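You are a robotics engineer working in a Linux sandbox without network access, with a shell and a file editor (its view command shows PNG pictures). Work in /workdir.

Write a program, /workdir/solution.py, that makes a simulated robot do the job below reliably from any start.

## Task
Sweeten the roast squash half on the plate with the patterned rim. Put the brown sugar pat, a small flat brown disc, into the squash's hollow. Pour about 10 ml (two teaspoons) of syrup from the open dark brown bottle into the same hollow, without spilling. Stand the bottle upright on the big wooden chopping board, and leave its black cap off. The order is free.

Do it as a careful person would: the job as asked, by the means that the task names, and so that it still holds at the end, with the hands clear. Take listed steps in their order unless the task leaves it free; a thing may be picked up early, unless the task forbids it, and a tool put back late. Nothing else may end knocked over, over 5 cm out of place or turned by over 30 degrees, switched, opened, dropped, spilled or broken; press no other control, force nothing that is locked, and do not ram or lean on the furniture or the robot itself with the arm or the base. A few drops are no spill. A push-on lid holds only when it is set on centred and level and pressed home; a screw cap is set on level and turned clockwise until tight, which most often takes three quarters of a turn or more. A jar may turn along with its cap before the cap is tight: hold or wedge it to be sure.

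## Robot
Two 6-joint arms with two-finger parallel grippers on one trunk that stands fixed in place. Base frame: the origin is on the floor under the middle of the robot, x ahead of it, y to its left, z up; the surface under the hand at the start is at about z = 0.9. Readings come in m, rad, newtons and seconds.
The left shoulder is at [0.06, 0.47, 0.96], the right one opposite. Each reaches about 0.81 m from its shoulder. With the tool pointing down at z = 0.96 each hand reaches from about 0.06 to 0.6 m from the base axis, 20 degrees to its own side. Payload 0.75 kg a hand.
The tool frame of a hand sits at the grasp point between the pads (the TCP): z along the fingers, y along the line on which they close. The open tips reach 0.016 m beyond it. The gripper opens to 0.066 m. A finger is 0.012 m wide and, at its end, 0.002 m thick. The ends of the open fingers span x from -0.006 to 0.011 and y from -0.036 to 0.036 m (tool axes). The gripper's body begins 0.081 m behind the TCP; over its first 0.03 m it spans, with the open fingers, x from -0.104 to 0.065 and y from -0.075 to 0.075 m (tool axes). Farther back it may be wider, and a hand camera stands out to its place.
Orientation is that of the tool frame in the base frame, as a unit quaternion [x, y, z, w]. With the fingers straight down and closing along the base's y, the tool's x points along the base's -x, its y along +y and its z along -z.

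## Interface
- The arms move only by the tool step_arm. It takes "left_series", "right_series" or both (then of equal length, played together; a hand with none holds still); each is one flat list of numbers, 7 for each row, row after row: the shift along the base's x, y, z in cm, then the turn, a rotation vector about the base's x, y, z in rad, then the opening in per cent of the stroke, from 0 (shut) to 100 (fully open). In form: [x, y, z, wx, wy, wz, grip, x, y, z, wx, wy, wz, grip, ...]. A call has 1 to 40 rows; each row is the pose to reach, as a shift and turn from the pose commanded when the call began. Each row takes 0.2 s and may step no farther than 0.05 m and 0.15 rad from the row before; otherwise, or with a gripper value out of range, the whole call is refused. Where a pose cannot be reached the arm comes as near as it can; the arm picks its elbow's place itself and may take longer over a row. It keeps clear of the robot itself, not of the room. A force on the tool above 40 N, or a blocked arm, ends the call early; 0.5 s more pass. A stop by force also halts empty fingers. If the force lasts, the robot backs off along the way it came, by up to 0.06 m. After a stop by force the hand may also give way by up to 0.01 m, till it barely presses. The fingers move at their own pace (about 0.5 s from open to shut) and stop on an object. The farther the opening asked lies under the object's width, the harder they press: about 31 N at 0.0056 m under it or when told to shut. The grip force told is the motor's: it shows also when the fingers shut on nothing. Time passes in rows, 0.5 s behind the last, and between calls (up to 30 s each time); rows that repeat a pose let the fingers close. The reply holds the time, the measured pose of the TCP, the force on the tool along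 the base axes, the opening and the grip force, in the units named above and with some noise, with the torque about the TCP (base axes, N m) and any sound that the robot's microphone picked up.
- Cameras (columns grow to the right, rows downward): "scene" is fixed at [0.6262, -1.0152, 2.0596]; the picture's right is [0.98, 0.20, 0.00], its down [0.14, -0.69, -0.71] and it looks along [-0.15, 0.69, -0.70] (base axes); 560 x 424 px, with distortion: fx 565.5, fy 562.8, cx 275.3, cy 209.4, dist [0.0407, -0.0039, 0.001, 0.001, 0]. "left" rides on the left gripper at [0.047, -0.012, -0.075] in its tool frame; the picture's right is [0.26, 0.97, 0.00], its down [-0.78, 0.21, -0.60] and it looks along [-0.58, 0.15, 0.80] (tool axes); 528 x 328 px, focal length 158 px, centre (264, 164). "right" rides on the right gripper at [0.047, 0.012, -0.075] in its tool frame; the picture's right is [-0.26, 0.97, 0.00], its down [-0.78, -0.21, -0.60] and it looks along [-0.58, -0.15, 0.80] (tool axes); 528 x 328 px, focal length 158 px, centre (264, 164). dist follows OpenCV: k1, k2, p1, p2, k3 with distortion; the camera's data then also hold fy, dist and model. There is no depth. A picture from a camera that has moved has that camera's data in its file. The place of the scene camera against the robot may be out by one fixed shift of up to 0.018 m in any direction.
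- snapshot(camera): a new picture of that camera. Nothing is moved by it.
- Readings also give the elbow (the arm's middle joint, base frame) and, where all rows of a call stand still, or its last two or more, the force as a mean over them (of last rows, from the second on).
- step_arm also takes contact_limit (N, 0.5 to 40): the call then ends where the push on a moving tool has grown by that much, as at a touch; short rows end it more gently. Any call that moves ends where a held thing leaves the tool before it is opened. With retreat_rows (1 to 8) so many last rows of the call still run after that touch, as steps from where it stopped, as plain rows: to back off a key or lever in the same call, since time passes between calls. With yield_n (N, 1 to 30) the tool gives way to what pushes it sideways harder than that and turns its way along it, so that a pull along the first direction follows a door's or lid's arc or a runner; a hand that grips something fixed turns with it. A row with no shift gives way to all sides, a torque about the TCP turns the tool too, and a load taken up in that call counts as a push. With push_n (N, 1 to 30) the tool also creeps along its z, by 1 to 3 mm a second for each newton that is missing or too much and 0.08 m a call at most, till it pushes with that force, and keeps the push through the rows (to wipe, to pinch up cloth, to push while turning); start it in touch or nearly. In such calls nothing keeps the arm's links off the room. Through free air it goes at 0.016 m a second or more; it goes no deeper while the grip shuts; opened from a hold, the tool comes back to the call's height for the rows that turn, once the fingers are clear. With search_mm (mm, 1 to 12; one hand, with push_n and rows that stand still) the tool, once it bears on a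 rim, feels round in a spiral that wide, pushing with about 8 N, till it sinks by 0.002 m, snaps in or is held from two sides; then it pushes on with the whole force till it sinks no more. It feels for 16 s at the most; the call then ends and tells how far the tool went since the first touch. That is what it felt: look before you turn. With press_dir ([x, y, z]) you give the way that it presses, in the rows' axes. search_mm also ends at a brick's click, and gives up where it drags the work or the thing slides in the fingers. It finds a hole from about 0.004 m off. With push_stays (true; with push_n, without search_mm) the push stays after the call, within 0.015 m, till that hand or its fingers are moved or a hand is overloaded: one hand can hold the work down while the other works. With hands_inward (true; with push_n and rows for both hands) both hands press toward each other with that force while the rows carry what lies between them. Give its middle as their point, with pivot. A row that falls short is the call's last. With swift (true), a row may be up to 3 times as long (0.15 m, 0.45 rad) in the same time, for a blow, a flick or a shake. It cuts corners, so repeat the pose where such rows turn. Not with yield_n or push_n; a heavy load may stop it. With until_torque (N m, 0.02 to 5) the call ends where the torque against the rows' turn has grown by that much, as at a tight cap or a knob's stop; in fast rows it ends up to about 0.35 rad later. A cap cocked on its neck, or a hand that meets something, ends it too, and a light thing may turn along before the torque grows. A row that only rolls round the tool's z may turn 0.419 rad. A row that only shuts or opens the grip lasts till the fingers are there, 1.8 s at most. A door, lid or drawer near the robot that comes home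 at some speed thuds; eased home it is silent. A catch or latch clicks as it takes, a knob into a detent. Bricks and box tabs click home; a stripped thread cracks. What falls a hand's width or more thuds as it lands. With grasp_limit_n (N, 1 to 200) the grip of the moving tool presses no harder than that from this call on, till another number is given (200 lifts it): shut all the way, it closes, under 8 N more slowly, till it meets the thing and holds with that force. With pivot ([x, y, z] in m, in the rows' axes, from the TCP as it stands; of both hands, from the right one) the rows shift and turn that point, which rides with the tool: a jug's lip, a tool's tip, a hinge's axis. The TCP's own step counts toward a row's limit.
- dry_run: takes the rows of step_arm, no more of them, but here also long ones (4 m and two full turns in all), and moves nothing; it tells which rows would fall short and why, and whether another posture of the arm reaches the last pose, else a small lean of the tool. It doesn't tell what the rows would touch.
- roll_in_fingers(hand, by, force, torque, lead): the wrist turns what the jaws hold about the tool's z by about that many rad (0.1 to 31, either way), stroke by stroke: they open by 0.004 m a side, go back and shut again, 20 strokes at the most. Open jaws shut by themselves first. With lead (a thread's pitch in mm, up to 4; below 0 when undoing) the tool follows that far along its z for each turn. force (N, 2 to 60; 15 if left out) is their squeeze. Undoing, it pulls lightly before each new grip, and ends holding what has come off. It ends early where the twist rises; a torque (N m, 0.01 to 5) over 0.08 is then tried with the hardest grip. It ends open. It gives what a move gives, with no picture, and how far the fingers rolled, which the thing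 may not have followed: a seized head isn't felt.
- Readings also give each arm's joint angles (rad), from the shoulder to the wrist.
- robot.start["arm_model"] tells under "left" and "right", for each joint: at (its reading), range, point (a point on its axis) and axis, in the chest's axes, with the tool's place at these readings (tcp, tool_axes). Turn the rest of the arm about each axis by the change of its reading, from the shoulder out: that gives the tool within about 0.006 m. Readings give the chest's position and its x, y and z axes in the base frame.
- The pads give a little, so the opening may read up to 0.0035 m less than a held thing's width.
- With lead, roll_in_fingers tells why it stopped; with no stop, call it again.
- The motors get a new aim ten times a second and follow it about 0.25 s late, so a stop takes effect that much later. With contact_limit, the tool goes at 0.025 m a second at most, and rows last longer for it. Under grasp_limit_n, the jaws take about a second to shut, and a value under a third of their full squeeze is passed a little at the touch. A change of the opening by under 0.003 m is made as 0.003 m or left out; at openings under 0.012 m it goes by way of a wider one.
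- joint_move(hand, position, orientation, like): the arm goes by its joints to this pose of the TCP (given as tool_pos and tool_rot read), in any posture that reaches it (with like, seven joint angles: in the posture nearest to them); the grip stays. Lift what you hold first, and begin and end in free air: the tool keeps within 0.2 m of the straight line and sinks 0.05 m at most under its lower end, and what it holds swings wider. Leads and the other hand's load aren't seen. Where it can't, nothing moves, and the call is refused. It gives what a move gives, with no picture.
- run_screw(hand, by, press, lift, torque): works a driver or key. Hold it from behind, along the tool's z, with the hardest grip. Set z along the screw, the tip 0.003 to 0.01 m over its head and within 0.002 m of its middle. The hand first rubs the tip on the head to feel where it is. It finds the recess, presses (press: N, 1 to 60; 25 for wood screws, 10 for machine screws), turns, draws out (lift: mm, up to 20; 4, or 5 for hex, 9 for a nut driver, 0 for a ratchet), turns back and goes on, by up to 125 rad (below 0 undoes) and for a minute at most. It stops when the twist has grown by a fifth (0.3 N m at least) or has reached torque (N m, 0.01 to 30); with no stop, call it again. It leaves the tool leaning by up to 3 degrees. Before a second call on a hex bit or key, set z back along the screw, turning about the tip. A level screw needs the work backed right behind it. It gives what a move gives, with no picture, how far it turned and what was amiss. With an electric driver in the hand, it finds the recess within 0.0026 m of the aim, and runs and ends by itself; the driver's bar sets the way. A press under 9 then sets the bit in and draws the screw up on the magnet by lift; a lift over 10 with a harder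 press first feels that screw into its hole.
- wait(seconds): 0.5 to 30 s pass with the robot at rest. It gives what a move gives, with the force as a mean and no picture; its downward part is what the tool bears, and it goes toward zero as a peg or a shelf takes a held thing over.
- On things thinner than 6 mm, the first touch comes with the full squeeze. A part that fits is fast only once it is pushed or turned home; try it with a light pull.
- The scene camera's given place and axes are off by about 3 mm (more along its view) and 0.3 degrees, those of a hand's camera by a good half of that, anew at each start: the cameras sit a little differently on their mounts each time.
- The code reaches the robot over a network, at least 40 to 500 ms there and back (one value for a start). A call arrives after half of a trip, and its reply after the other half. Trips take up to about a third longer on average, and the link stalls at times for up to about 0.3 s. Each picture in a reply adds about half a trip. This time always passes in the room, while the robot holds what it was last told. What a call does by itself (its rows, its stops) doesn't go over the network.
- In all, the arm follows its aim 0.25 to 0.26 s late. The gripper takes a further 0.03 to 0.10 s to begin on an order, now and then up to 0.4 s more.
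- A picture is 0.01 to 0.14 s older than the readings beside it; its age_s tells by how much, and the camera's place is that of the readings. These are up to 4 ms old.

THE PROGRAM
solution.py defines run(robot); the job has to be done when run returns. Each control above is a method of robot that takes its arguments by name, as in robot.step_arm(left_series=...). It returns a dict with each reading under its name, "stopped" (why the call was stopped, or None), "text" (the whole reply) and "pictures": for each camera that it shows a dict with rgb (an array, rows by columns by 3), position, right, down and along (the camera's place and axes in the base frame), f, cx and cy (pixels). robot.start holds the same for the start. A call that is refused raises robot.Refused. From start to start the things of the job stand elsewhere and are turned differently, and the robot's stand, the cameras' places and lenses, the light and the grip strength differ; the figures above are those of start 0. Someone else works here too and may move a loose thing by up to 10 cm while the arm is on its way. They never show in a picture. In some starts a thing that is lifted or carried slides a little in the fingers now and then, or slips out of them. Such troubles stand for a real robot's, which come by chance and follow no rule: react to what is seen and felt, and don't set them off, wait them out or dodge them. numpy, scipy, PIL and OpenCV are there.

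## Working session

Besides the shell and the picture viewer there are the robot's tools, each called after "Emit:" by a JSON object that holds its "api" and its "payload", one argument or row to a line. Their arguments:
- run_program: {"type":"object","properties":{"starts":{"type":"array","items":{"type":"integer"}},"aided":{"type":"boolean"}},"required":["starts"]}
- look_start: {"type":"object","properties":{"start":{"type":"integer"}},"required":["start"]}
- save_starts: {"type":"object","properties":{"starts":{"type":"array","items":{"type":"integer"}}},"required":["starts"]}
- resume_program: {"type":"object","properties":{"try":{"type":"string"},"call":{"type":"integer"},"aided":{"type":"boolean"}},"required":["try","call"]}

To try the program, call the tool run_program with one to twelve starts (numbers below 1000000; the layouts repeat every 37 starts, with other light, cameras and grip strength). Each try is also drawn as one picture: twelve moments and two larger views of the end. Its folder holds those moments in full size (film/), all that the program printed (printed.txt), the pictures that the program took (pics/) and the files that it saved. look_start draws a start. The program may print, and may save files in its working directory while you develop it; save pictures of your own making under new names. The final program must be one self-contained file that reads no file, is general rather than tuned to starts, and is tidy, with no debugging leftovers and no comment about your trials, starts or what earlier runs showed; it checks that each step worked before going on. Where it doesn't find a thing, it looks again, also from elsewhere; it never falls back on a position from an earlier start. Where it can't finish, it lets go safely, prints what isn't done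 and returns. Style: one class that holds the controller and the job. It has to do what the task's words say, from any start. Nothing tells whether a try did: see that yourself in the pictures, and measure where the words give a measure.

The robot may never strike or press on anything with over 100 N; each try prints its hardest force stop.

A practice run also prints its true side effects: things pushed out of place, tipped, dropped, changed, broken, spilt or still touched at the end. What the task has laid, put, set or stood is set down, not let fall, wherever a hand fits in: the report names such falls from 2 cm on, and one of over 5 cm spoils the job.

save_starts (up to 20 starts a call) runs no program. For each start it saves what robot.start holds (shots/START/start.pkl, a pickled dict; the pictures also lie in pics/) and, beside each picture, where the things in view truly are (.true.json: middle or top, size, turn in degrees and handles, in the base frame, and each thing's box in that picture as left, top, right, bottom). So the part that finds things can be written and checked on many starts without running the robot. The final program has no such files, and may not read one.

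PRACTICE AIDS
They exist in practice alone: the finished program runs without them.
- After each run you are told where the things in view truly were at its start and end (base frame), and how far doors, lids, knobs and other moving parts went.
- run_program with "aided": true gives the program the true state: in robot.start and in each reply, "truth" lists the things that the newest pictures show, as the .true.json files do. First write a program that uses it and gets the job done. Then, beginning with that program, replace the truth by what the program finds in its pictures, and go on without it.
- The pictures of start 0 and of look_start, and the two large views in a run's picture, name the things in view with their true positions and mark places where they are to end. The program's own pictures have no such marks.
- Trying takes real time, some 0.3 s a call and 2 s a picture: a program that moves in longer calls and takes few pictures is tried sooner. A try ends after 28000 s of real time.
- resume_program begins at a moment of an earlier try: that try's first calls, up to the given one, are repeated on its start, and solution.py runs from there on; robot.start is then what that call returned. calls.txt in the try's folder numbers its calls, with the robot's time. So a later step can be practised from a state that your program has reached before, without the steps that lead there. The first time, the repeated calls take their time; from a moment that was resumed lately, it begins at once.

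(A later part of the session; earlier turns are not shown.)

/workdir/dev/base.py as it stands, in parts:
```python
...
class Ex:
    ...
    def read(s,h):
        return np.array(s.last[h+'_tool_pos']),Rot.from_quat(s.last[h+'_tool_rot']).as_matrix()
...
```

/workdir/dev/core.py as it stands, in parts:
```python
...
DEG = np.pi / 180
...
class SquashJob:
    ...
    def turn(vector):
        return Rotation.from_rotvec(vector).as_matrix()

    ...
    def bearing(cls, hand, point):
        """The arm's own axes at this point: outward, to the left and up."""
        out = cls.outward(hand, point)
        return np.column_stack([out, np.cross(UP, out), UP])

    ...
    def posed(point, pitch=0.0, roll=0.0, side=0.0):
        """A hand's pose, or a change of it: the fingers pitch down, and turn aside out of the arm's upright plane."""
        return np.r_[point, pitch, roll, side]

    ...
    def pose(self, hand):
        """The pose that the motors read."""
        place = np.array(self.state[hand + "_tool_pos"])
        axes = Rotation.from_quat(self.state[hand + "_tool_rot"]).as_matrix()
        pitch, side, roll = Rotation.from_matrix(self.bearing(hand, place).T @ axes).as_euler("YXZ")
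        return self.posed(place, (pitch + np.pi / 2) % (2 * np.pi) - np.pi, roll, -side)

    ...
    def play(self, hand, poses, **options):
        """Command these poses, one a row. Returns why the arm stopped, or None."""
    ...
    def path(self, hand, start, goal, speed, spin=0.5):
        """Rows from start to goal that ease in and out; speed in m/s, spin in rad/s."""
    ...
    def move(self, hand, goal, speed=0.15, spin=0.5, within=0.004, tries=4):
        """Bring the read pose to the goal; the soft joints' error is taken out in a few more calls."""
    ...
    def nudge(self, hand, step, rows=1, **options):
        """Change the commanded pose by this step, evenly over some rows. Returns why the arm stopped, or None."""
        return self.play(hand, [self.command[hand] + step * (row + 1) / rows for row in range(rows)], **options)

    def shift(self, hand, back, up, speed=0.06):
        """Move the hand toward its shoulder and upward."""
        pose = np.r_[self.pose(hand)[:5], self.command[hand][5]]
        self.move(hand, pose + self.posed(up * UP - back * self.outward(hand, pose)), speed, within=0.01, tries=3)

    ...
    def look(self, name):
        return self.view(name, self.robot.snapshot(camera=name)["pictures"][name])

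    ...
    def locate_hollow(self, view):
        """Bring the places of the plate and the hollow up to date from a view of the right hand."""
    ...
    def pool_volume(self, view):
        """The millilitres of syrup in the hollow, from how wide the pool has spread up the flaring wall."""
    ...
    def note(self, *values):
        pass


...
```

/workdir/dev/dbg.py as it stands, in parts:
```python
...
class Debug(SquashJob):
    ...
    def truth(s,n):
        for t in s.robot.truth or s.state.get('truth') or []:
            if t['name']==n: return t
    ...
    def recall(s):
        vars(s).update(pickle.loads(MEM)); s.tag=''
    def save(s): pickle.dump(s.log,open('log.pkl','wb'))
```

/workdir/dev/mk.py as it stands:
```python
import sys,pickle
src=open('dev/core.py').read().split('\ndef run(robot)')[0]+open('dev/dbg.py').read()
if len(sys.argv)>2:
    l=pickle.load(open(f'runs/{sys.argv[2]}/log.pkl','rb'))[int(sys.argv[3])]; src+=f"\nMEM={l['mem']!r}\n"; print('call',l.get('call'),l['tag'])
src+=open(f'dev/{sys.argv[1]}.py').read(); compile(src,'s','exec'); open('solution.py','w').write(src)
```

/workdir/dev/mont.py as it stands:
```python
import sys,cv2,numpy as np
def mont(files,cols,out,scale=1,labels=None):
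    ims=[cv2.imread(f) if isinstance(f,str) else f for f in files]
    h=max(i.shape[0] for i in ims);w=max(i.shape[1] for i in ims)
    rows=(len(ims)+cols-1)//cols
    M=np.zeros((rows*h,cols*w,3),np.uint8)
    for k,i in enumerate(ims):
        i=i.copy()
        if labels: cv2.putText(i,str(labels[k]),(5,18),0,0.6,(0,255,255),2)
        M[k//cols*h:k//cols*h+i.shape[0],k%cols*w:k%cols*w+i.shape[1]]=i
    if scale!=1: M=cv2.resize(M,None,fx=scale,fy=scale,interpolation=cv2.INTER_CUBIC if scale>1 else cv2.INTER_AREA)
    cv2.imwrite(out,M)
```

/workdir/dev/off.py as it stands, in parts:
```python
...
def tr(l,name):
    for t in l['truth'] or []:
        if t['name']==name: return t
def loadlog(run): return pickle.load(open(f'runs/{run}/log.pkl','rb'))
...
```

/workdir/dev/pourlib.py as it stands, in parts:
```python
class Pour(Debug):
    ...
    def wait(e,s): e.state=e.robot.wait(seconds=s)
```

View /workdir/dev/m1.png

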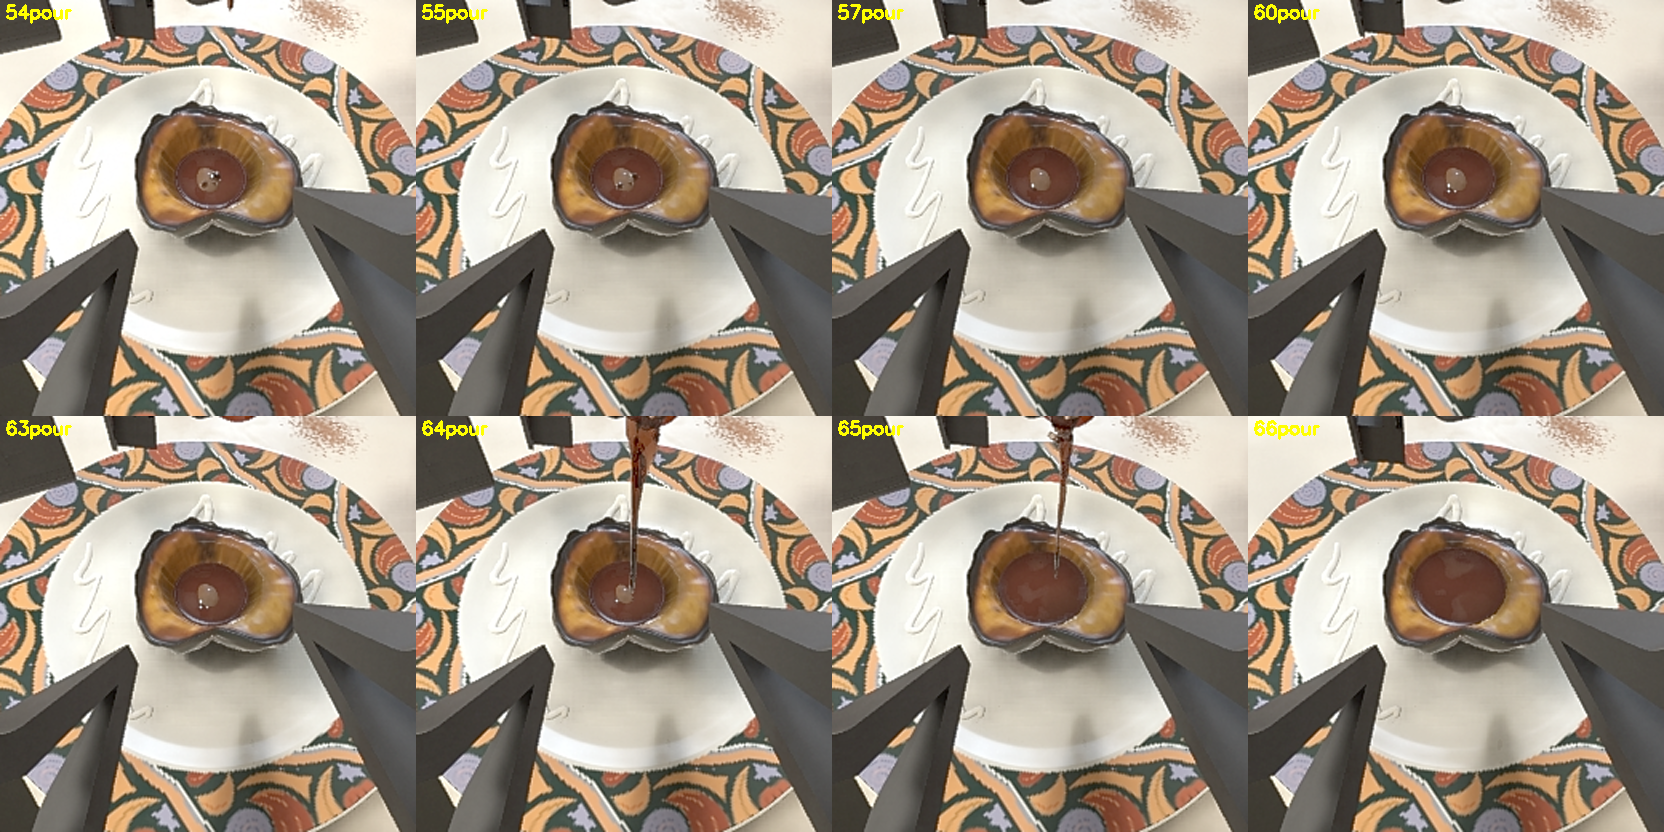

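View /workdir/dev/m0.png

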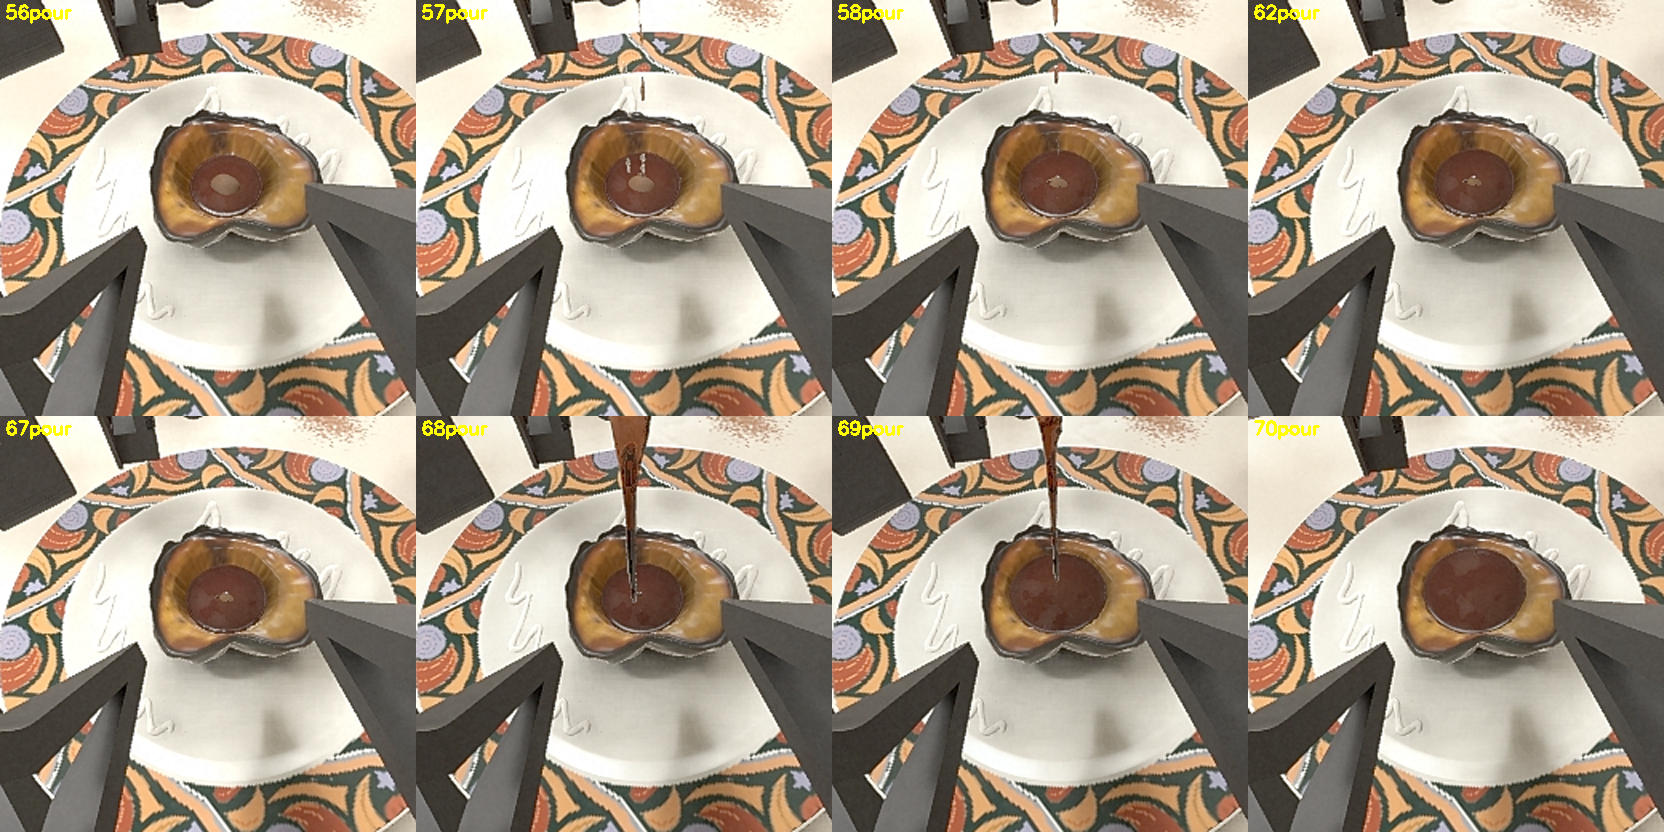

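```bash
cd /workdir && cat > dev/pa.py <<'EOF'
"""dose against true tilt: pa.py RUNGLOB..."""
from off import *
import glob,re
J=SquashJob.__new__(SquashJob)
for g in sys.argv[1:]:
  for d in sorted(glob.glob(f'runs/{g}_start*')):
    r=d[5:]
    if not os.path.exists(d+'/notes.txt'): continue
    P={int(m[2]):(float(m[1]),float(m[3]),float(m[4])) for m in re.finditer(r'\[([\d.]+) c\d+ p(\d+)\] pour ([-\d.]+) ([-\d.]+)',open(d+'/notes.txt').read())}
    if not P: continue
    L=loadlog(r); rows=[];off=[]
    for i,(t,c,dose) in P.items():
        l=L[i]; M=pickle.loads(l['mem']); R=Rotation.from_quat(l['last']['left_tool_rot']).as_matrix()
        est=np.degrees(np.arccos((J.turn(J.bearing('left',np.array(l['last']['left_tool_pos']))@M['lean']['left'])@R@M['held'].axis)[2]))
        b=tr(l,'maple syrup bottle')
        if b and est>80: off.append(b['tilt']-est)
        rows.append((t,est,dose))
    o=np.mean(off) if off else 0; k=next((j for j,x in enumerate(rows) if x[2]>0.45),len(rows))
    print(r,f'off {o:.1f} n{len(off)} dt {np.median(np.diff([x[0] for x in rows])):.1f} |',' '.join(f'{e+o:.1f}:{v:.1f}' for t,e,v in rows[max(k-2,0):]),re.findall(r'poured ([\d.]+)',open(d+'/notes.txt').read()))
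EOF
python3 dev/pa.py '02[0-9]' '03[0-9]' 2>&1 | cut -c1-330; for d in runs/0[01]* runs/02[0-8]*; do echo -n "$d:$(wc -l < $d/calls.txt) "; done
```

```text
023_start0 off 0.0 n0 dt 1.0 | 86.3:-0.2 87.0:0.2 87.5:1.1 87.8:2.1 88.2:3.3 88.8:5.0 89.3:6.3 89.8:8.0 []
029_start12 off 0.8 n22 dt 1.4 | 88.1:-0.3 88.8:0.2 89.1:1.0 89.4:2.5 90.2:3.6 90.6:5.2 91.2:6.6 91.9:9.2 ['11.34']
029_start13 off 0.1 n20 dt 0.9 | 87.4:-0.1 87.8:0.4 88.2:1.4 88.8:2.2 89.4:3.7 89.6:5.3 90.0:6.7 90.9:8.3 ['10.7887']
029_start19 off -0.0 n32 dt 1.6 | 71.4:0.3 73.7:0.4 75.4:2.3 75.8:1.4 76.7:2.1 77.0:3.5 77.4:4.1 78.0:1.0 78.7:1.0 79.0:0.6 79.7:1.0 80.2:0.9 80.4:1.1 81.1:1.4 81.4:2.5 67.7:-0.4 69.7:0.1 70.2:0.1 70.5:0.4 71.1:-0.0 73.5:0.1 73.4:0.3 73.9:0.5 74.6:0.3 75.0:0.7 75.3:0.8 75.9:0.8 76.3:1.3 76.8:3.0 77.6:4.1 78.1:3.0 78.4:3.1 78.8:5
029_start3 off -1.0 n51 dt 1.0 | 81.4:-0.1 82.1:0.3 82.4:0.5 82.8:0.0 83.4:0.0 84.2:-0.2 84.1:-0.0 84.8:0.0 85.5:0.2 86.0:0.6 86.2:1.1 86.8:1.9 87.2:2.9 87.6:3.7 88.4:4.9 88.9:6.5 89.2:8.2 61.7:6.6 63.1:6.6 64.3:6.6 66.3:6.6 68.7:6.8 69.7:6.6 71.5:6.8 72.5:6.8 74.2:6.8 74.4:6.8 75.4:6.7 75.7:6.8 76.0:6.7 76.1:6.9 76.6:6.8 78.4:7
029_start5 off -0.0 n25 dt 1.1 | 87.7:-0.5 88.2:-0.0 88.6:0.7 89.2:1.6 89.6:2.7 90.0:4.1 90.6:6.3 87.9:7.8 88.6:8.0 89.5:8.1 89.5:8.3 90.2:8.9 ['7.967', '9.9704']
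030_start12 off 0.1 n21 dt 1.5 | 88.1:-0.1 88.5:0.4 89.2:1.4 89.6:2.0 90.7:3.6 90.9:5.6 91.4:7.5 ['9.2878']
030_start19 off -0.2 n27 dt 1.6 | 88.0:-0.8 88.6:-0.5 89.0:0.5 89.5:1.4 90.3:2.8 90.5:4.3 91.2:6.5 88.7:8.1 88.9:8.1 89.2:8.0 90.1:8.5 90.4:9.1 ['8.1001', '10.3886']
030_start3 off 0.5 n20 dt 1.0 | 87.0:-0.6 87.6:0.2 87.9:0.7 88.5:1.7 89.2:2.9 89.9:4.0 89.9:5.6 90.6:6.7 91.3:8.8 ['11.0385']
033_start1 off 0.1 n26 dt 1.1 | 87.2:-0.4 87.5:-0.3 88.1:0.6 88.4:-0.8 89.5:-0.9 89.5:-0.9 89.9:3.8 87.0:3.9 87.7:3.8 87.9:3.8 88.2:3.8 89.1:3.7 89.3:3.8 90.1:3.5 90.6:8.6 ['4.2511', '10.5209']
033_start2 off 0.3 n18 dt 1.7 | 86.4:0.1 87.1:-0.1 87.3:0.7 88.0:1.7 88.2:2.9 89.1:3.9 89.2:5.9 89.9:7.3 ['9.3807']
033_start4 off 0.7 n20 dt 1.2 | 75.5:-0.3 77.0:-0.1 78.7:0.8 79.3:0.0 80.6:0.1 81.6:-0.2 82.2:-0.1 83.2:-0.3 83.6:-0.0 84.1:0.8 84.7:-0.1 85.1:0.4 85.7:0.5 86.4:-1.5 86.6:-2.6 87.4:-3.0 87.4:-2.8 88.0:-2.2 88.7:-1.8 89.1:6.4 86.2:6.9 86.7:6.9 87.3:6.9 87.7:7.5 88.3:8.5 ['6.9311', '9.3433']
033_start6 off -0.6 n25 dt 1.1 | 89.0:-0.4 89.0:0.1 90.0:1.0 90.1:2.2 90.6:3.3 91.6:4.7 91.6:6.5 92.1:8.3 ['9.6828']
033_start7 off 0.0 n20 dt 1.3 | 87.1:0.1 88.2:-0.0 88.5:0.6 89.2:1.5 89.4:3.0 90.3:4.5 90.7:6.0 91.0:8.1 ['9.7484']
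033_start8 off 0.1 n20 dt 0.9 | 87.1:-0.2 87.2:0.3 87.8:0.9 88.6:1.9 89.2:3.2 89.7:4.5 89.9:5.9 90.5:7.4 ['9.4318']
036_start10 off -1.0 n30 dt 1.9 | 88.1:-0.2 88.3:0.0 88.9:0.5 89.2:1.2 90.3:1.7 90.5:1.6 90.7:1.7 91.6:1.6 91.8:1.7 92.2:1.6 92.7:1.6 93.4:1.6 94.3:3.5 94.6:13.1 ['17.2981']
036_start11 off -0.1 n21 dt 1.0 | 86.4:0.1 87.4:0.1 87.9:0.7 88.2:1.5 88.7:2.4 89.2:3.6 89.7:4.9 90.5:6.1 90.5:7.9 ['9.8338']
036_start14 off -0.0 n18 dt 1.1 | 86.7:0.0 86.7:0.3 87.6:1.3 87.7:2.1 88.6:3.3 89.4:4.8 89.7:6.8 ['8.9512']
036_start15 off 0.3 n25 dt 1.2 | 89.2:-0.4 89.9:-0.3 90.5:3.6 88.1:6.7 88.3:6.7 88.9:7.1 89.2:7.7 89.7:8.4 90.5:9.1 ['6.4899', '11.2749']
036_start16 off 0.6 n28 dt 1.4 | 88.3:-0.0 88.6:0.1 89.1:2.4 89.3:4.5 90.1:5.1 90.1:5.1 91.0:4.8 91.7:5.0 91.9:5.0 92.5:5.0 93.2:5.0 93.4:5.1 94.0:4.9 94.5:6.3 94.9:17.4 ['23.1873']
036_start9 off 0.6 n15 dt 1.5 | 85.6:-0.4 86.1:0.2 86.9:1.3 87.3:2.9 87.3:4.3 87.8:5.3 88.5:7.0 ['8.5309']
runs/002_start0:6 runs/003_start0:25 runs/003_start1:25 runs/004_start0:78 runs/005_start0:72 runs/006_start0:91 runs/007_start0:117 runs/008_start0:62 runs/009_start0:6 runs/009_start2:6 runs/010_start0:24 runs/010_start2:110 runs/011_start13:65 runs/011_start3:72 runs/012_start13:78 runs/012_start3:76 runs/013_start13:169 runs/014_start13:216 runs/015_start0:185 runs/015_start5:192 runs/016_start0:190 runs/017_start0:168 runs/018_start0:127 runs/019_start0:127 runs/020_start0:78 runs/021_start0:135 runs/022_start0:140 runs/023_start0:142 runs/024_start0:126 runs/025_start0:131 runs/026_start0:118 runs/027_start0:128 runs/028_start0:84 
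```

```bash
cd /workdir && cat dev/x5.py; sed -n 1,5p runs/036_start16/calls.txt | cut -c1-200; grep -nE "^(14[4-9]|15[0-9]) " runs/036_start16/calls.txt | cut -c1-160; python3 - <<'EOF'
import sys; sys.path.insert(0,'dev')
from off import *
L=loadlog('036_start16')
print([k for k in L[60]['last']]); print(L[60]['truth'][:3]); print([ (t['name'],list(t.keys())) for t in L[60]['truth']])
EOF
```

```text
def run(robot):
    e=Debug(robot)
    try:
        e.grip['right']=0; e.lens_shift=pickle.loads(MEM)['lens_shift']
        e.set_grip('right',STROKE); e.swing('right',PARK['right']); e.swing('left',PARK['left'])
        e.attempt(e.add_pat,'pat',3)
    finally: e.save()
1 2.1 s joint_move
2 5.2 s joint_move
3 5.5 s snapshot
4 6.3 s snapshot
5 11.4 s step_arm
144:144 185.0 s step_arm
145:145 185.3 s snapshot
146:146 186.4 s step_arm
147:147 186.7 s snapshot
148:148 187.9 s step_arm
149:149 188.2 s snapshot
150:150 189.4 s step_arm
151:151 189.7 s snapshot
152:152 190.8 s step_arm
153:153 191.1 s snapshot
154:154 192.3 s step_arm
155:155 192.5 s snapshot
156:156 193.8 s step_arm
157:157 194.0 s snapshot
158:158 195.2 s step_arm
159:159 195.4 s snapshot
['stopped', 't', 'left_tool_pos', 'left_tool_rot', 'left_force', 'left_moment', 'left_gripper_width', 'left_grasp_force', 'left_joint angles', 'left_elbow', 'right_tool_pos', 'right_tool_rot', 'right_force', 'right_moment', 'right_gripper_width', 'right_grasp_force', 'right_joint angles', 'right_elbow', "left joints allow a turn about the tool's z of", 'chest position', 'chest axes', 'truth']
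[{'name': 'brown sugar pat', 'centre': [0.411, -0.049, 0.923], 'size': [0.021, 0.018, 0.009], 'yaw': 101.0, 'tilt': 0, 'foot_top_z': [0.919, 0.928]}, {'name': 'squash', 'top': [0.41, -0.05, 0.919], 'size': [0.032, 0.032], 'yaw': -90.0}, {'name': 'maple syrup bottle', 'centre': [0.474, -0.011, 1.042], 'size': [0.056, 0.056, 0.15], 'yaw': -59.0, 'tilt': 90, 'foot_top_z': [1.003, 1.081]}]
[('brown sugar pat', ['name', 'centre', 'size', 'yaw', 'tilt', 'foot_top_z']), ('squash', ['name', 'top', 'size', 'yaw']), ('maple syrup bottle', ['name', 'centre', 'size', 'yaw', 'tilt', 'foot_top_z']), ('roast squash half', ['name', 'centre', 'size', 'yaw', 'tilt', 'foot_top_z']), ('butcher block board', ['name', 'centre', 'size', 'yaw', 'tilt', 'foot_top_z']), ('patterned plate', ['name', 'centre', 'size', 'yaw', 'tilt', 'foot_top_z']), ('mug', ['name', 'centre', 'size', 'yaw', 'tilt', 'foot_top_z', 'handles']), ('steel vanilla cup', ['name', 'centre', 'size', 'yaw', 'tilt', 'foot_top_z']), ('tongs', ['name', 'centre', 'size', 'yaw', 'tilt', 'foot_top_z', 'handles']), ('syrup bottle cap', ['name', 'centre', 'size', 'yaw', 'tilt', 'foot_top_z']), ('dial', ['name', 'centre', 'moves', 'axis', 'pivot', 'now', 'shut_open']), ('steel peppercorn cup', ['name', 'centre', 'size', 'yaw', 'tilt', 'foot_top_z']), ('kitchen timer', ['name', 'centre', 'size', 'yaw', 'tilt', 'foot_top_z']), ('tasting spoon', ['name', 'centre', 'size', 'yaw', 'tilt', 'foot_top_z', 'handles']), ('cinnamon stick', ['name', 'centre', 'size', 'yaw', 'tilt', 'foot_top_z']), ('whole nutmeg', ['name', 'centre', 'size', 'yaw', 'tilt', 'foot_top_z'])]
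```

```bash
cd /workdir && cat > dev/x7.py <<'EOF'
def run(robot):
    e=Debug(robot); e.recall()
    def m(tag):
        e.tag=tag; v=e.pool_volume(e.look('right'))-3.55
        b=e.truth('maple syrup bottle')
        e.note(tag,e.command['left'][4]/DEG,e.pose('left')[4]/DEG,b and b['tilt'],v); return v
    try:
        e.tag='L'; e.look('left'); e.look('scene')
        for i in range(3):
            e.state=e.robot.wait(seconds=3); m('hold')
        e.nudge('left',e.posed([0,0,0],roll=-6*DEG),2); m('back')
        for i in range(16):
            e.nudge('left',e.posed([0,0,0],roll=0.56*DEG),1)
            if m('fwd')>11: break
        e.nudge('left',e.posed([0,0,0],roll=-14*DEG),3); m('end')
    finally: e.save()
EOF
python3 dev/mk.py x7 036_start16 64
```

```text
call 165 64pour
```

Emit:
{"api": "resume_program", "payload": {
  "try": "036_start16",
  "call": 164,
  "aided": true
}}

```text
start 16: the program ran to its end; ended at 240 s after 44 calls; force stops 0; side effects: syrup bottle tipped; syrup bottle is still touched; picture: runs/037_start16/film.png
truly, at the start (base frame, m): brown sugar pat middle [0.465, -0.287, 0.905], turned 77.0 degrees; squash top [0.41, -0.05, 0.919], turned -90.0 degrees; maple syrup bottle middle [0.372, 0.25, 0.975], turned -89.0 degrees; roast squash half middle [0.406, -0.057, 0.927], turned -90.0 degrees; butcher block board middle [0.774, 0.483, 0.919], turned -90.0 degrees; patterned plate middle [0.41, -0.05, 0.913], turned -90.0 degrees; syrup bottle cap middle [0.45, 0.3, 0.909], turned -90.0 degrees; steel vanilla cup middle [0.615, 0.232, 0.953], turned -90.0 degrees; top baking cabinet drawer middle [0.477, -0.42, 0.779], slid to 0.0 (shut 0.0, open 0.475)
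truly, at the end (base frame, m): squash top [0.41, -0.05, 0.919], turned -90.0 degrees; maple syrup bottle middle [0.473, -0.011, 1.048], turned -68.0 degrees; roast squash half middle [0.406, -0.057, 0.927], turned -90.0 degrees; butcher block board middle [0.774, 0.483, 0.919], turned -90.0 degrees; patterned plate middle [0.41, -0.05, 0.913], turned -90.0 degrees; mug middle [0.66, -0.11, 0.947], turned 110.0 degrees; steel vanilla cup middle [0.615, 0.232, 0.953], turned -90.0 degrees; tongs middle [0.686, -0.22, 0.915], turned 0.0 degrees; syrup bottle cap middle [0.45, 0.3, 0.909], turned -90.0 degrees; dial middle [0.825, 0.005, 0.948], turned to 0.0 degrees (shut 0.0, open 355.0); steel peppercorn cup middle [0.805, 0.11, 0.923], turned -90.0 degrees; kitchen timer middle [0.825, 0.005, 0.917], turned -90.0 degrees; tasting spoon middle [0.73, 0.228, 0.945], turned 3.0 degrees; cinnamon stick middle [0.603, 0.387, 0.942], turned -148.0 degrees; whole nutmeg middle [0.843, 0.225, 0.949], turned -82.0 degrees; kitchen scale tare button middle [0.909, 0.02, 0.919], slid to -0.0 (shut 0.0, open 0.002)
truly, parts that move: top baking cabinet drawer slides from 0 (shut) to 475 (open) mm: 0 at the start, 0 to 0 on the way, 0 at the end; second baking cabinet drawer slides from 0 (shut) to 475 (open) mm: 0 at the start, 0 to 0 on the way, 0 at the end; toaster oven door turns from 0 (shut) to 88 (open) degrees: -0 at the start, -0 to -0 on the way, -0 at the end; third baking cabinet drawer slides from 0 (shut) to 475 (open) mm: 0 at the start, 0 to 0 on the way, 0 at the end; dial turns from 0 (shut) to 355 (open) degrees: 0 at the start, 0 to 0 on the way, 0 at the end; kitchen scale tare button slides from 0 (shut) to 2 (open) mm: -0 at the start, -0 to -0 on the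 way, -0 at the end
```

```bash
cd /workdir && cat runs/037_start16/notes.txt; python3 - <<'EOF'
import sys; sys.path.insert(0,'dev')
from off import *
L=loadlog('037_start16')
ims=[]
for i in (0,1,2):
    im=L[i]['pic']['rgb'][...,::-1]
    if i==1: im=cv2.resize(im[130:290,130:370],None,fx=4,fy=4,interpolation=cv2.INTER_CUBIC)
    else: im=cv2.resize(im,None,fx=1.8,fy=1.8,interpolation=cv2.INTER_CUBIC)
    ims.append((255*(im/255.)**.6).astype(np.uint8))
H=max(i.shape[0] for i in ims[:2]); cv2.imwrite('dev/m0.png',np.concatenate([cv2.copyMakeBorder(i,0,H-i.shape[0],0,0,0) for i in ims[:2]],1))
EOF
```

```text
[204.1 c4 p2] hold 91.541 91.2143 92 5.0873
[208.3 c6 p3] hold 91.541 91.3956 92 4.9795
[212.5 c8 p4] hold 91.541 91.3557 92 5.0936
[214.1 c10 p5] back 85.541 86.0378 88 4.941
[215.6 c12 p6] fwd 86.101 85.9702 88 5.1024
[217.0 c14 p7] fwd 86.661 86.5384 88 5.0381
[218.4 c16 p8] fwd 87.221 86.5642 88 5.193
[219.9 c18 p9] fwd 87.781 87.3733 89 5.1006
[221.3 c20 p10] fwd 88.341 88.2092 90 5.1418
[222.9 c22 p11] fwd 88.901 88.7761 90 5.1267
[224.3 c24 p12] fwd 89.461 89.1035 90 4.9625
[225.8 c26 p13] fwd 90.021 89.85 91 5.0815
[227.2 c28 p14] fwd 90.581 90.011 91 5.0573
[228.7 c30 p15] fwd 91.141 90.6638 92 5.078
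[230.1 c32 p16] fwd 91.701 91.3549 93 5.0042
[231.6 c34 p17] fwd 92.261 91.9237 93 4.9918
[233.0 c36 p18] fwd 92.821 92.3286 93 4.9395
[234.4 c38 p19] fwd 93.381 93.0005 94 4.8877
[235.9 c40 p20] fwd 93.941 93.7126 95 5.6421
[237.3 c42 p21] fwd 94.501 94.382 95 17.9359
[239.1 c44 p22] end 80.501 80.7478 83 25.7493
```

View /workdir/dev/m0.png

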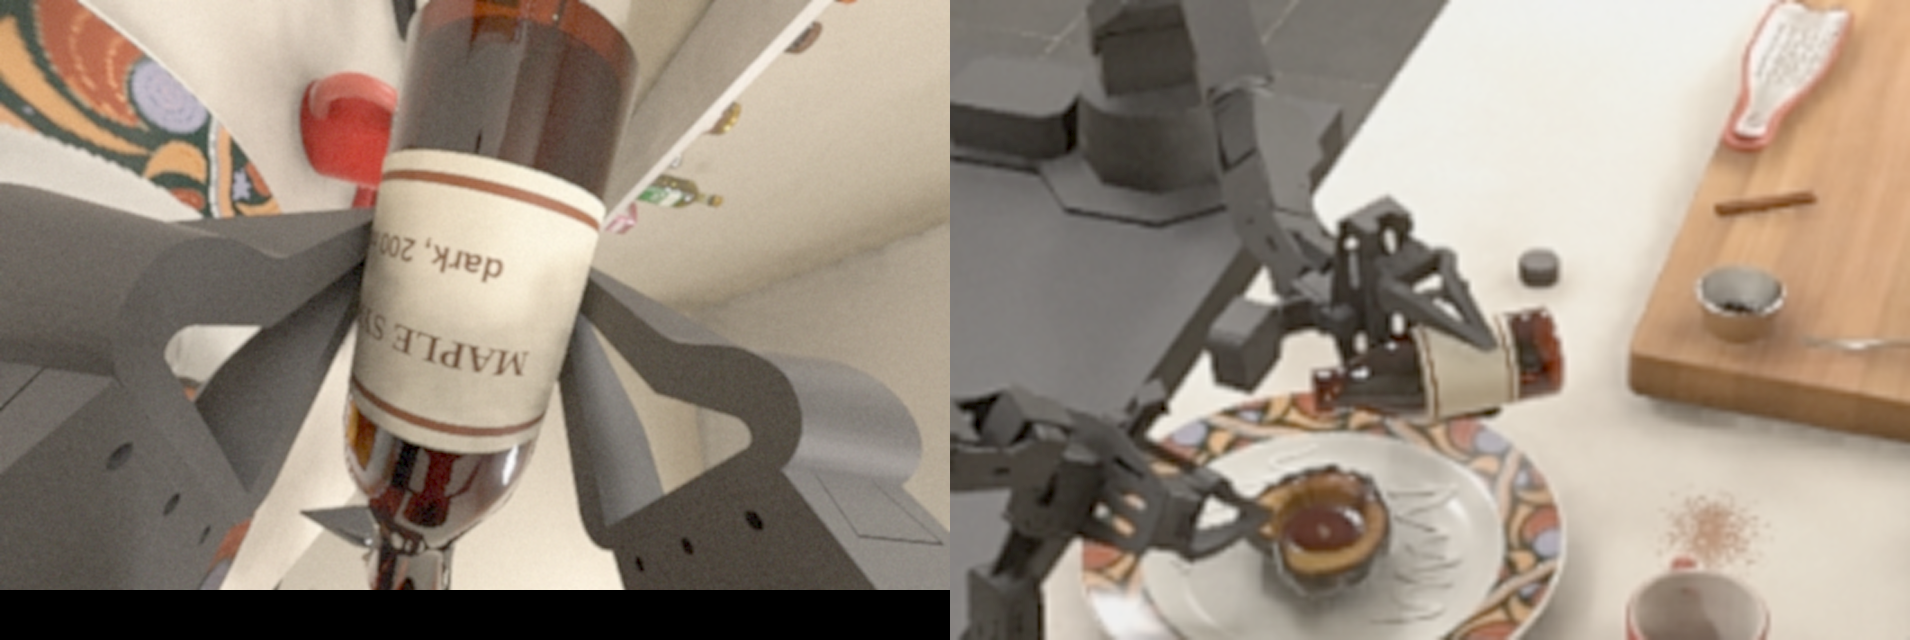

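```bash
cd /workdir && cat > dev/x7.py <<'EOF'
def run(robot):
    e=Debug(robot); e.recall()
    def m(tag):
        e.tag=tag; v=e.pool_volume(e.look('right'))-3.55
        b=e.truth('maple syrup bottle')
        e.note(tag,e.command['left'][4]/DEG,e.pose('left')[4]/DEG,b and (b['tilt'],b['centre']),v); return v
    def trial():
        for d in ([0.012,0,0],[-0.012,0.012,0],[0,-0.012,0.02],[0,0,0.02],[0,0,-0.04]):
            e.nudge('left',e.posed(d),3)
            if m('shift')>6: return
        home=e.command['right'].copy()
        e.shift('right',0.1,0.0); e.state=e.robot.wait(seconds=1); e.tag='scene'; e.look('scene'); e.look('right')
        e.move('right',home); e.locate_hollow(e.look('right'))
        if m('away')>6: return
        e.nudge('left',e.posed([0,0,0],roll=-25*DEG),4); m('back'); e.state=e.robot.wait(seconds=3)
        e.nudge('left',e.posed([0,0,0],roll=20*DEG),8); m('fwd')
        for i in range(12):
            e.nudge('left',e.posed([0,0,0],roll=0.56*DEG),1)
            if m('fwd')>8: break
    try:
        trial()
        e.nudge('left',e.posed([0,0,0],roll=-14*DEG),3); m('end')
    finally: e.save()
EOF
python3 dev/mk.py x7 036_start16 64
```

```text
call 165 64pour
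```

Emit:
{"api": "resume_program", "payload": {
  "try": "036_start16",
  "call": 164,
  "aided": true
}}

```text
start 16: the program ran to its end; ended at 246 s after 49 calls; force stops 0; side effects: syrup bottle tipped; syrup bottle is still touched; picture: runs/038_start16/film.png
truly, at the start (base frame, m): brown sugar pat middle [0.465, -0.287, 0.905], turned 77.0 degrees; squash top [0.41, -0.05, 0.919], turned -90.0 degrees; maple syrup bottle middle [0.372, 0.25, 0.975], turned -89.0 degrees; roast squash half middle [0.406, -0.057, 0.927], turned -90.0 degrees; butcher block board middle [0.774, 0.483, 0.919], turned -90.0 degrees; patterned plate middle [0.41, -0.05, 0.913], turned -90.0 degrees; syrup bottle cap middle [0.45, 0.3, 0.909], turned -90.0 degrees; steel vanilla cup middle [0.615, 0.232, 0.953], turned -90.0 degrees; top baking cabinet drawer middle [0.477, -0.42, 0.779], slid to 0.0 (shut 0.0, open 0.475)
truly, at the end (base frame, m): squash top [0.41, -0.05, 0.919], turned -90.0 degrees; maple syrup bottle middle [0.473, -0.01, 1.054], turned -69.0 degrees; roast squash half middle [0.406, -0.057, 0.927], turned -90.0 degrees; butcher block board middle [0.774, 0.483, 0.919], turned -90.0 degrees; patterned plate middle [0.41, -0.05, 0.913], turned -90.0 degrees; mug middle [0.66, -0.11, 0.947], turned 110.0 degrees; steel vanilla cup middle [0.615, 0.232, 0.953], turned -90.0 degrees; tongs middle [0.686, -0.22, 0.915], turned 0.0 degrees; syrup bottle cap middle [0.45, 0.3, 0.909], turned -90.0 degrees; dial middle [0.825, 0.005, 0.948], turned to 0.0 degrees (shut 0.0, open 355.0); steel peppercorn cup middle [0.805, 0.11, 0.923], turned -90.0 degrees; kitchen timer middle [0.825, 0.005, 0.917], turned -90.0 degrees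; tasting spoon middle [0.73, 0.228, 0.945], turned 3.0 degrees; cinnamon stick middle [0.603, 0.387, 0.942], turned -148.0 degrees; whole nutmeg middle [0.843, 0.225, 0.949], turned -82.0 degrees; kitchen scale tare button middle [0.909, 0.02, 0.919], slid to -0.0 (shut 0.0, open 0.002)
truly, parts that move: top baking cabinet drawer slides from 0 (shut) to 475 (open) mm: 0 at the start, 0 to 0 on the way, 0 at the end; dial turns from 0 (shut) to 355 (open) degrees: 0 at the start, 0 to 0 on the way, 0 at the end; kitchen scale tare button slides from 0 (shut) to 2 (open) mm: -0 at the start, -0 to -0 on the way, -0 at the end
```

```bash
cd /workdir && cat runs/038_start16/notes.txt
```

```text
[200.8 c2 p0] shift 91.541 91.5061 (93, [0.483, -0.008, 1.052]) 5.1771
[202.7 c4 p1] shift 91.541 91.776 (93, [0.476, -0.002, 1.032]) 5.2455
[204.5 c6 p2] shift 91.541 91.6794 (93, [0.475, -0.01, 1.045]) 5.0864
[206.3 c8 p3] shift 91.541 91.7736 (93, [0.476, -0.012, 1.064]) 4.9815
[208.2 c10 p4] shift 91.541 91.3431 (93, [0.472, -0.01, 1.06]) 4.9956
[217.2 c17 p7] plate right [ 0.4135 -0.0541  0.9038] 0.9709 167
[217.2 c17 p7] hollow [ 0.4149 -0.0524  0.9279] 0.9167 44 0.0036 41 48
[217.2 c18 p8] away 91.541 91.4199 (93, [0.472, -0.009, 1.056]) 4.6089
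[219.9 c20 p9] back 66.541 66.5809 (71, [0.473, -0.008, 1.062]) 5.1749
[226.6 c23 p10] fwd 86.541 86.1417 (88, [0.473, -0.01, 1.055]) 5.2178
[228.0 c25 p11] fwd 87.101 86.5065 (88, [0.473, -0.01, 1.055]) 5.6652
[229.4 c27 p12] fwd 87.661 87.2763 (89, [0.473, -0.01, 1.055]) 6.061
[230.9 c29 p13] fwd 88.221 88.1697 (90, [0.473, -0.01, 1.055]) 6.1279
[232.3 c31 p14] fwd 88.781 88.2723 (90, [0.472, -0.01, 1.055]) 5.9787
[233.8 c33 p15] fwd 89.341 89.0849 (91, [0.472, -0.011, 1.054]) 6.0079
[235.2 c35 p16] fwd 89.901 89.6374 (91, [0.472, -0.011, 1.053]) 5.9959
[236.6 c37 p17] fwd 90.461 89.7571 (91, [0.472, -0.01, 1.053]) 6.0025
[238.0 c39 p18] fwd 91.021 90.5272 (92, [0.472, -0.01, 1.052]) 5.8942
[239.5 c41 p19] fwd 91.581 91.4212 (93, [0.472, -0.01, 1.052]) 5.9719
[240.9 c43 p20] fwd 92.141 91.6037 (93, [0.472, -0.01, 1.052]) 5.9288
[242.3 c45 p21] fwd 92.701 92.3122 (94, [0.472, -0.01, 1.051]) 7.7844
[243.8 c47 p22] fwd 93.261 92.9412 (94, [0.472, -0.011, 1.051]) 16.2695
[245.8 c49 p23] end 79.261 79.6088 (82, [0.473, -0.01, 1.054]) 21.1185
```

```bash
cd /workdir && grep "pour " runs/036_start15/notes.txt | sed -n '18,24p'; grep "pour " runs/036_start11/notes.txt | tail -8;  grep "pour " runs/033_start6/notes.txt | tail -7; cat dev/zoom.py
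```

```text
[120.4 c109 p42] pour 85.6733 -0.3599
[121.7 c111 p43] pour 86.1733 -0.2352
[123.0 c113 p44] pour 86.6733 -0.1301
[124.2 c115 p45] pour 87.1733 -0.3109
[125.4 c117 p46] pour 87.6733 -0.3194
[126.6 c119 p47] pour 88.1733 -0.3255
[127.8 c121 p48] pour 88.6733 -0.2679
[115.0 c118 p44] pour 87.1733 0.0587
[116.0 c120 p45] pour 87.6733 0.7075
[117.0 c122 p46] pour 88.1733 1.477
[117.9 c124 p47] pour 88.6733 2.4394
[118.9 c126 p48] pour 89.1733 3.5699
[119.8 c128 p49] pour 89.6733 4.8757
[120.8 c130 p50] pour 90.1733 6.1328
[121.7 c132 p51] pour 90.6733 7.8528
[122.4 c123 p51] pour 89.6733 0.1479
[123.4 c125 p52] pour 90.1733 0.9717
[124.5 c127 p53] pour 90.6733 2.1733
[125.6 c129 p54] pour 91.1733 3.3178
[126.7 c131 p55] pour 91.6733 4.6919
[127.7 c133 p56] pour 92.1733 6.5071
[128.9 c135 p57] pour 92.6733 8.3344
import sys; sys.path.insert(0,'dev')
from mont import *
import pickle
L=pickle.load(open(sys.argv[1]+'/log.pkl','rb'))
ids=[int(i) for i in sys.argv[2].split(',')]; x,y,w,h,k,cols=[float(v) for v in sys.argv[3].split(',')]; x,y,w,h=map(int,(x,y,w,h)); g=float(sys.argv[4]) if len(sys.argv)>4 else 0.7
mont([cv2.resize((255*(L[i]['pic']['rgb'][y:y+h,x:x+w,::-1]/255.)**g).astype(np.uint8),None,fx=k,fy=k,interpolation=cv2.INTER_CUBIC) for i in ids],int(cols),'dev/m0.png',labels=[L[i]['tag'] for i in ids])
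```

```bash
cd /workdir && python3 - <<'EOF'
import sys; sys.path.insert(0,'dev')
from off import *
ims=[];lab=[]
for r,ids in (('036_start15',range(45,53)),('036_start11',range(44,52)),('033_start6',range(50,58))):
    L=loadlog(r)
    for i in ids:
        ims.append(cv2.resize((255*(L[i]['pic']['rgb'][0:150,215:310,::-1]/255.)**.7).astype(np.uint8),None,fx=2.1,fy=2.1,interpolation=cv2.INTER_CUBIC)); lab.append(r[9:]+':'+str(i))
mont(ims,8,'dev/m0.png',labels=lab)
EOF
```

```text
(no output)
```

View /workdir/dev/m0.png

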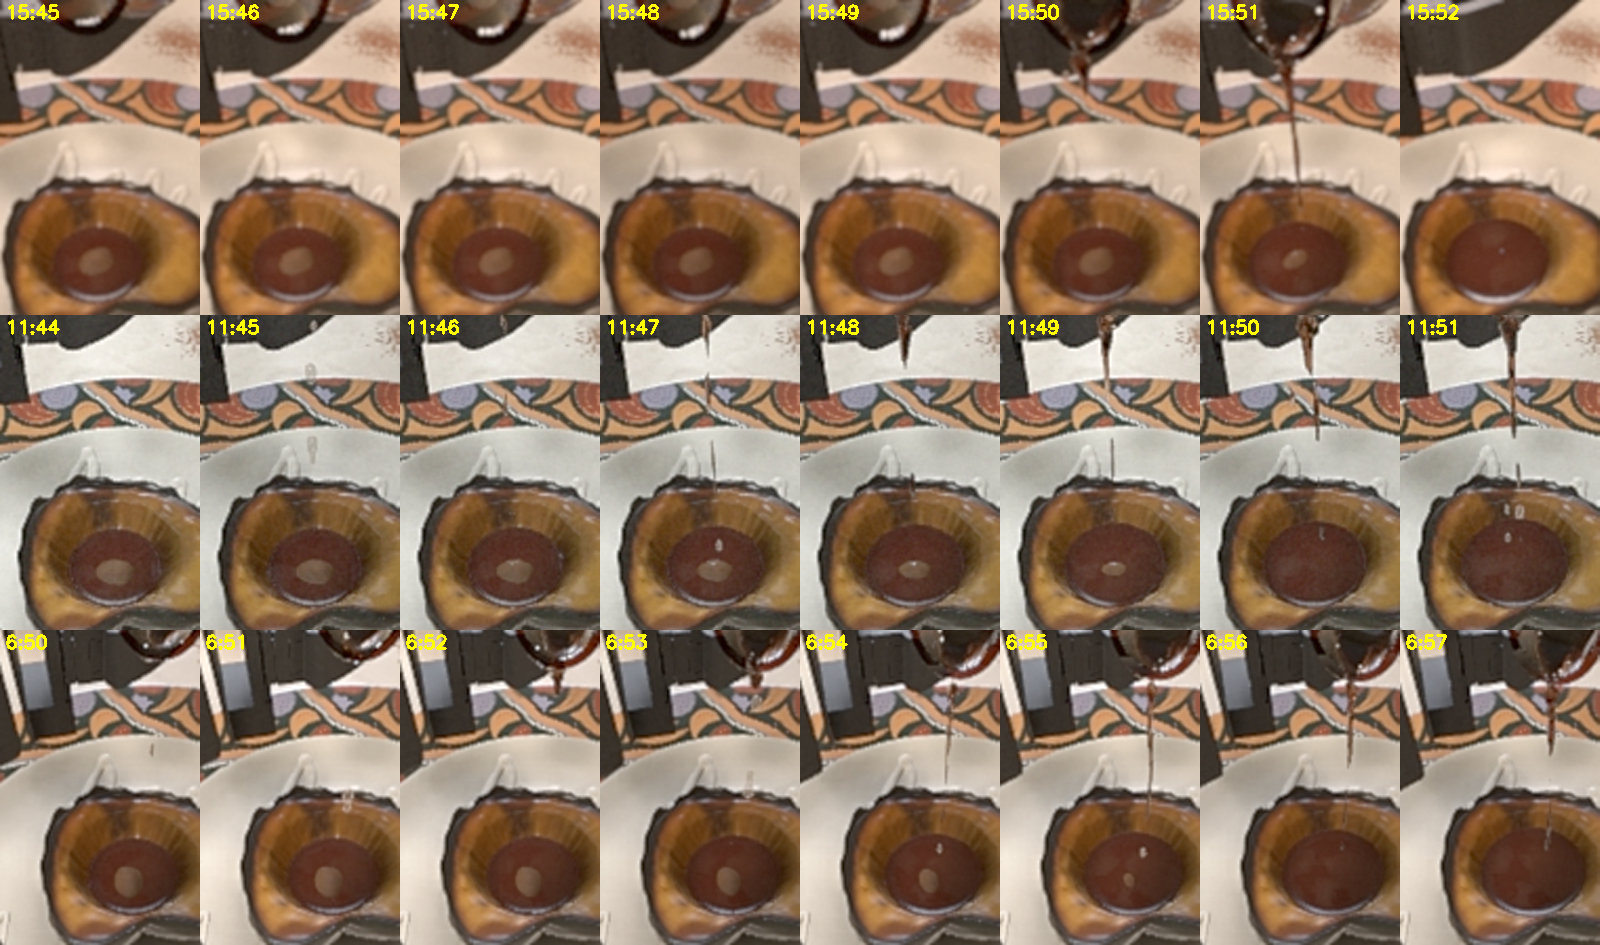

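```bash
cd /workdir && cat > dev/x7.py <<'EOF'
def run(robot):
    e=Debug(robot); e.recall()
    def m(tag):
        e.tag=tag; v=e.pool_volume(e.look('right'))-3.55
        e.note(tag,peak,v); return v
    R=lambda a:e.posed([0,0,0],roll=a*DEG)
    top=e.command['left'].copy(); peak=92.3
    try:
        e.play('left',[top+R(-7),top+R(-14),top+R(-20)]); e.state=e.robot.wait(seconds=2); m('back')
        for peak in np.arange(86,100,0.75):
            a=(peak-92.3)*1.12
            e.play('left',[top+R(a-x) for x in (12,8,4,0,0,0,4,8,12)])
            if m('dip')>17: break
    finally: e.save()
EOF
python3 dev/mk.py x7 036_start16 64
```

```text
call 165 64pour
```

Emit:
{"api": "resume_program", "payload": {
  "try": "036_start16",
  "call": 164
}}

```text
start 16: the program ran to its end; ended at 241 s after 27 calls; force stops 0; side effects: syrup bottle tipped; syrup bottle is still touched; picture: runs/039_start16/film.png
truly, at the start (base frame, m): brown sugar pat middle [0.465, -0.287, 0.905], turned 77.0 degrees; squash top [0.41, -0.05, 0.919], turned -90.0 degrees; maple syrup bottle middle [0.372, 0.25, 0.975], turned -89.0 degrees; roast squash half middle [0.406, -0.057, 0.927], turned -90.0 degrees; butcher block board middle [0.774, 0.483, 0.919], turned -90.0 degrees; patterned plate middle [0.41, -0.05, 0.913], turned -90.0 degrees; syrup bottle cap middle [0.45, 0.3, 0.909], turned -90.0 degrees; steel vanilla cup middle [0.615, 0.232, 0.953], turned -90.0 degrees; top baking cabinet drawer middle [0.477, -0.42, 0.779], slid to 0.0 (shut 0.0, open 0.475)
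truly, at the end (base frame, m): squash top [0.41, -0.05, 0.919], turned -90.0 degrees; maple syrup bottle middle [0.473, -0.011, 1.048], turned -67.0 degrees; roast squash half middle [0.406, -0.057, 0.927], turned -90.0 degrees; butcher block board middle [0.774, 0.483, 0.919], turned -90.0 degrees; patterned plate middle [0.41, -0.05, 0.913], turned -90.0 degrees; mug middle [0.66, -0.11, 0.947], turned 110.0 degrees; steel vanilla cup middle [0.615, 0.232, 0.953], turned -90.0 degrees; tongs middle [0.686, -0.22, 0.915], turned 0.0 degrees; syrup bottle cap middle [0.45, 0.3, 0.909], turned -90.0 degrees; dial middle [0.825, 0.005, 0.948], turned to 0.0 degrees (shut 0.0, open 355.0); steel peppercorn cup middle [0.805, 0.11, 0.923], turned -90.0 degrees; kitchen timer middle [0.825, 0.005, 0.917], turned -90.0 degrees; tasting spoon middle [0.73, 0.228, 0.945], turned 3.0 degrees; cinnamon stick middle [0.603, 0.387, 0.942], turned -148.0 degrees; whole nutmeg middle [0.843, 0.225, 0.949], turned -82.0 degrees; kitchen scale tare button middle [0.909, 0.02, 0.919], slid to -0.0 (shut 0.0, open 0.002)
truly, parts that move: top baking cabinet drawer slides from 0 (shut) to 475 (open) mm: 0 at the start, 0 to 0 on the way, 0 at the end; dial turns from 0 (shut) to 355 (open) degrees: 0 at the start, 0 to 0 on the way, 0 at the end; kitchen scale tare button slides from 0 (shut) to 2 (open) mm: -0 at the start, -0 to -0 on the way, -0 at the end
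```

```bash
cd /workdir && cat runs/039_start16/notes.txt
```

```text
[203.6 c3 p0] back 92.3 5.0306
[206.6 c5 p1] dip 86.0 5.1502
[209.7 c7 p2] dip 86.75 5.2793
[212.7 c9 p3] dip 87.5 5.2045
[215.8 c11 p4] dip 88.25 5.3055
[218.8 c13 p5] dip 89.0 5.2739
[222.1 c15 p6] dip 89.75 6.1397
[225.1 c17 p7] dip 90.5 7.0511
[228.2 c19 p8] dip 91.25 8.8002
[231.3 c21 p9] dip 92.0 10.9172
[234.4 c23 p10] dip 92.75 13.2867
[237.7 c25 p11] dip 93.5 16.0872
[240.8 c27 p12] dip 94.25 19.3511
```

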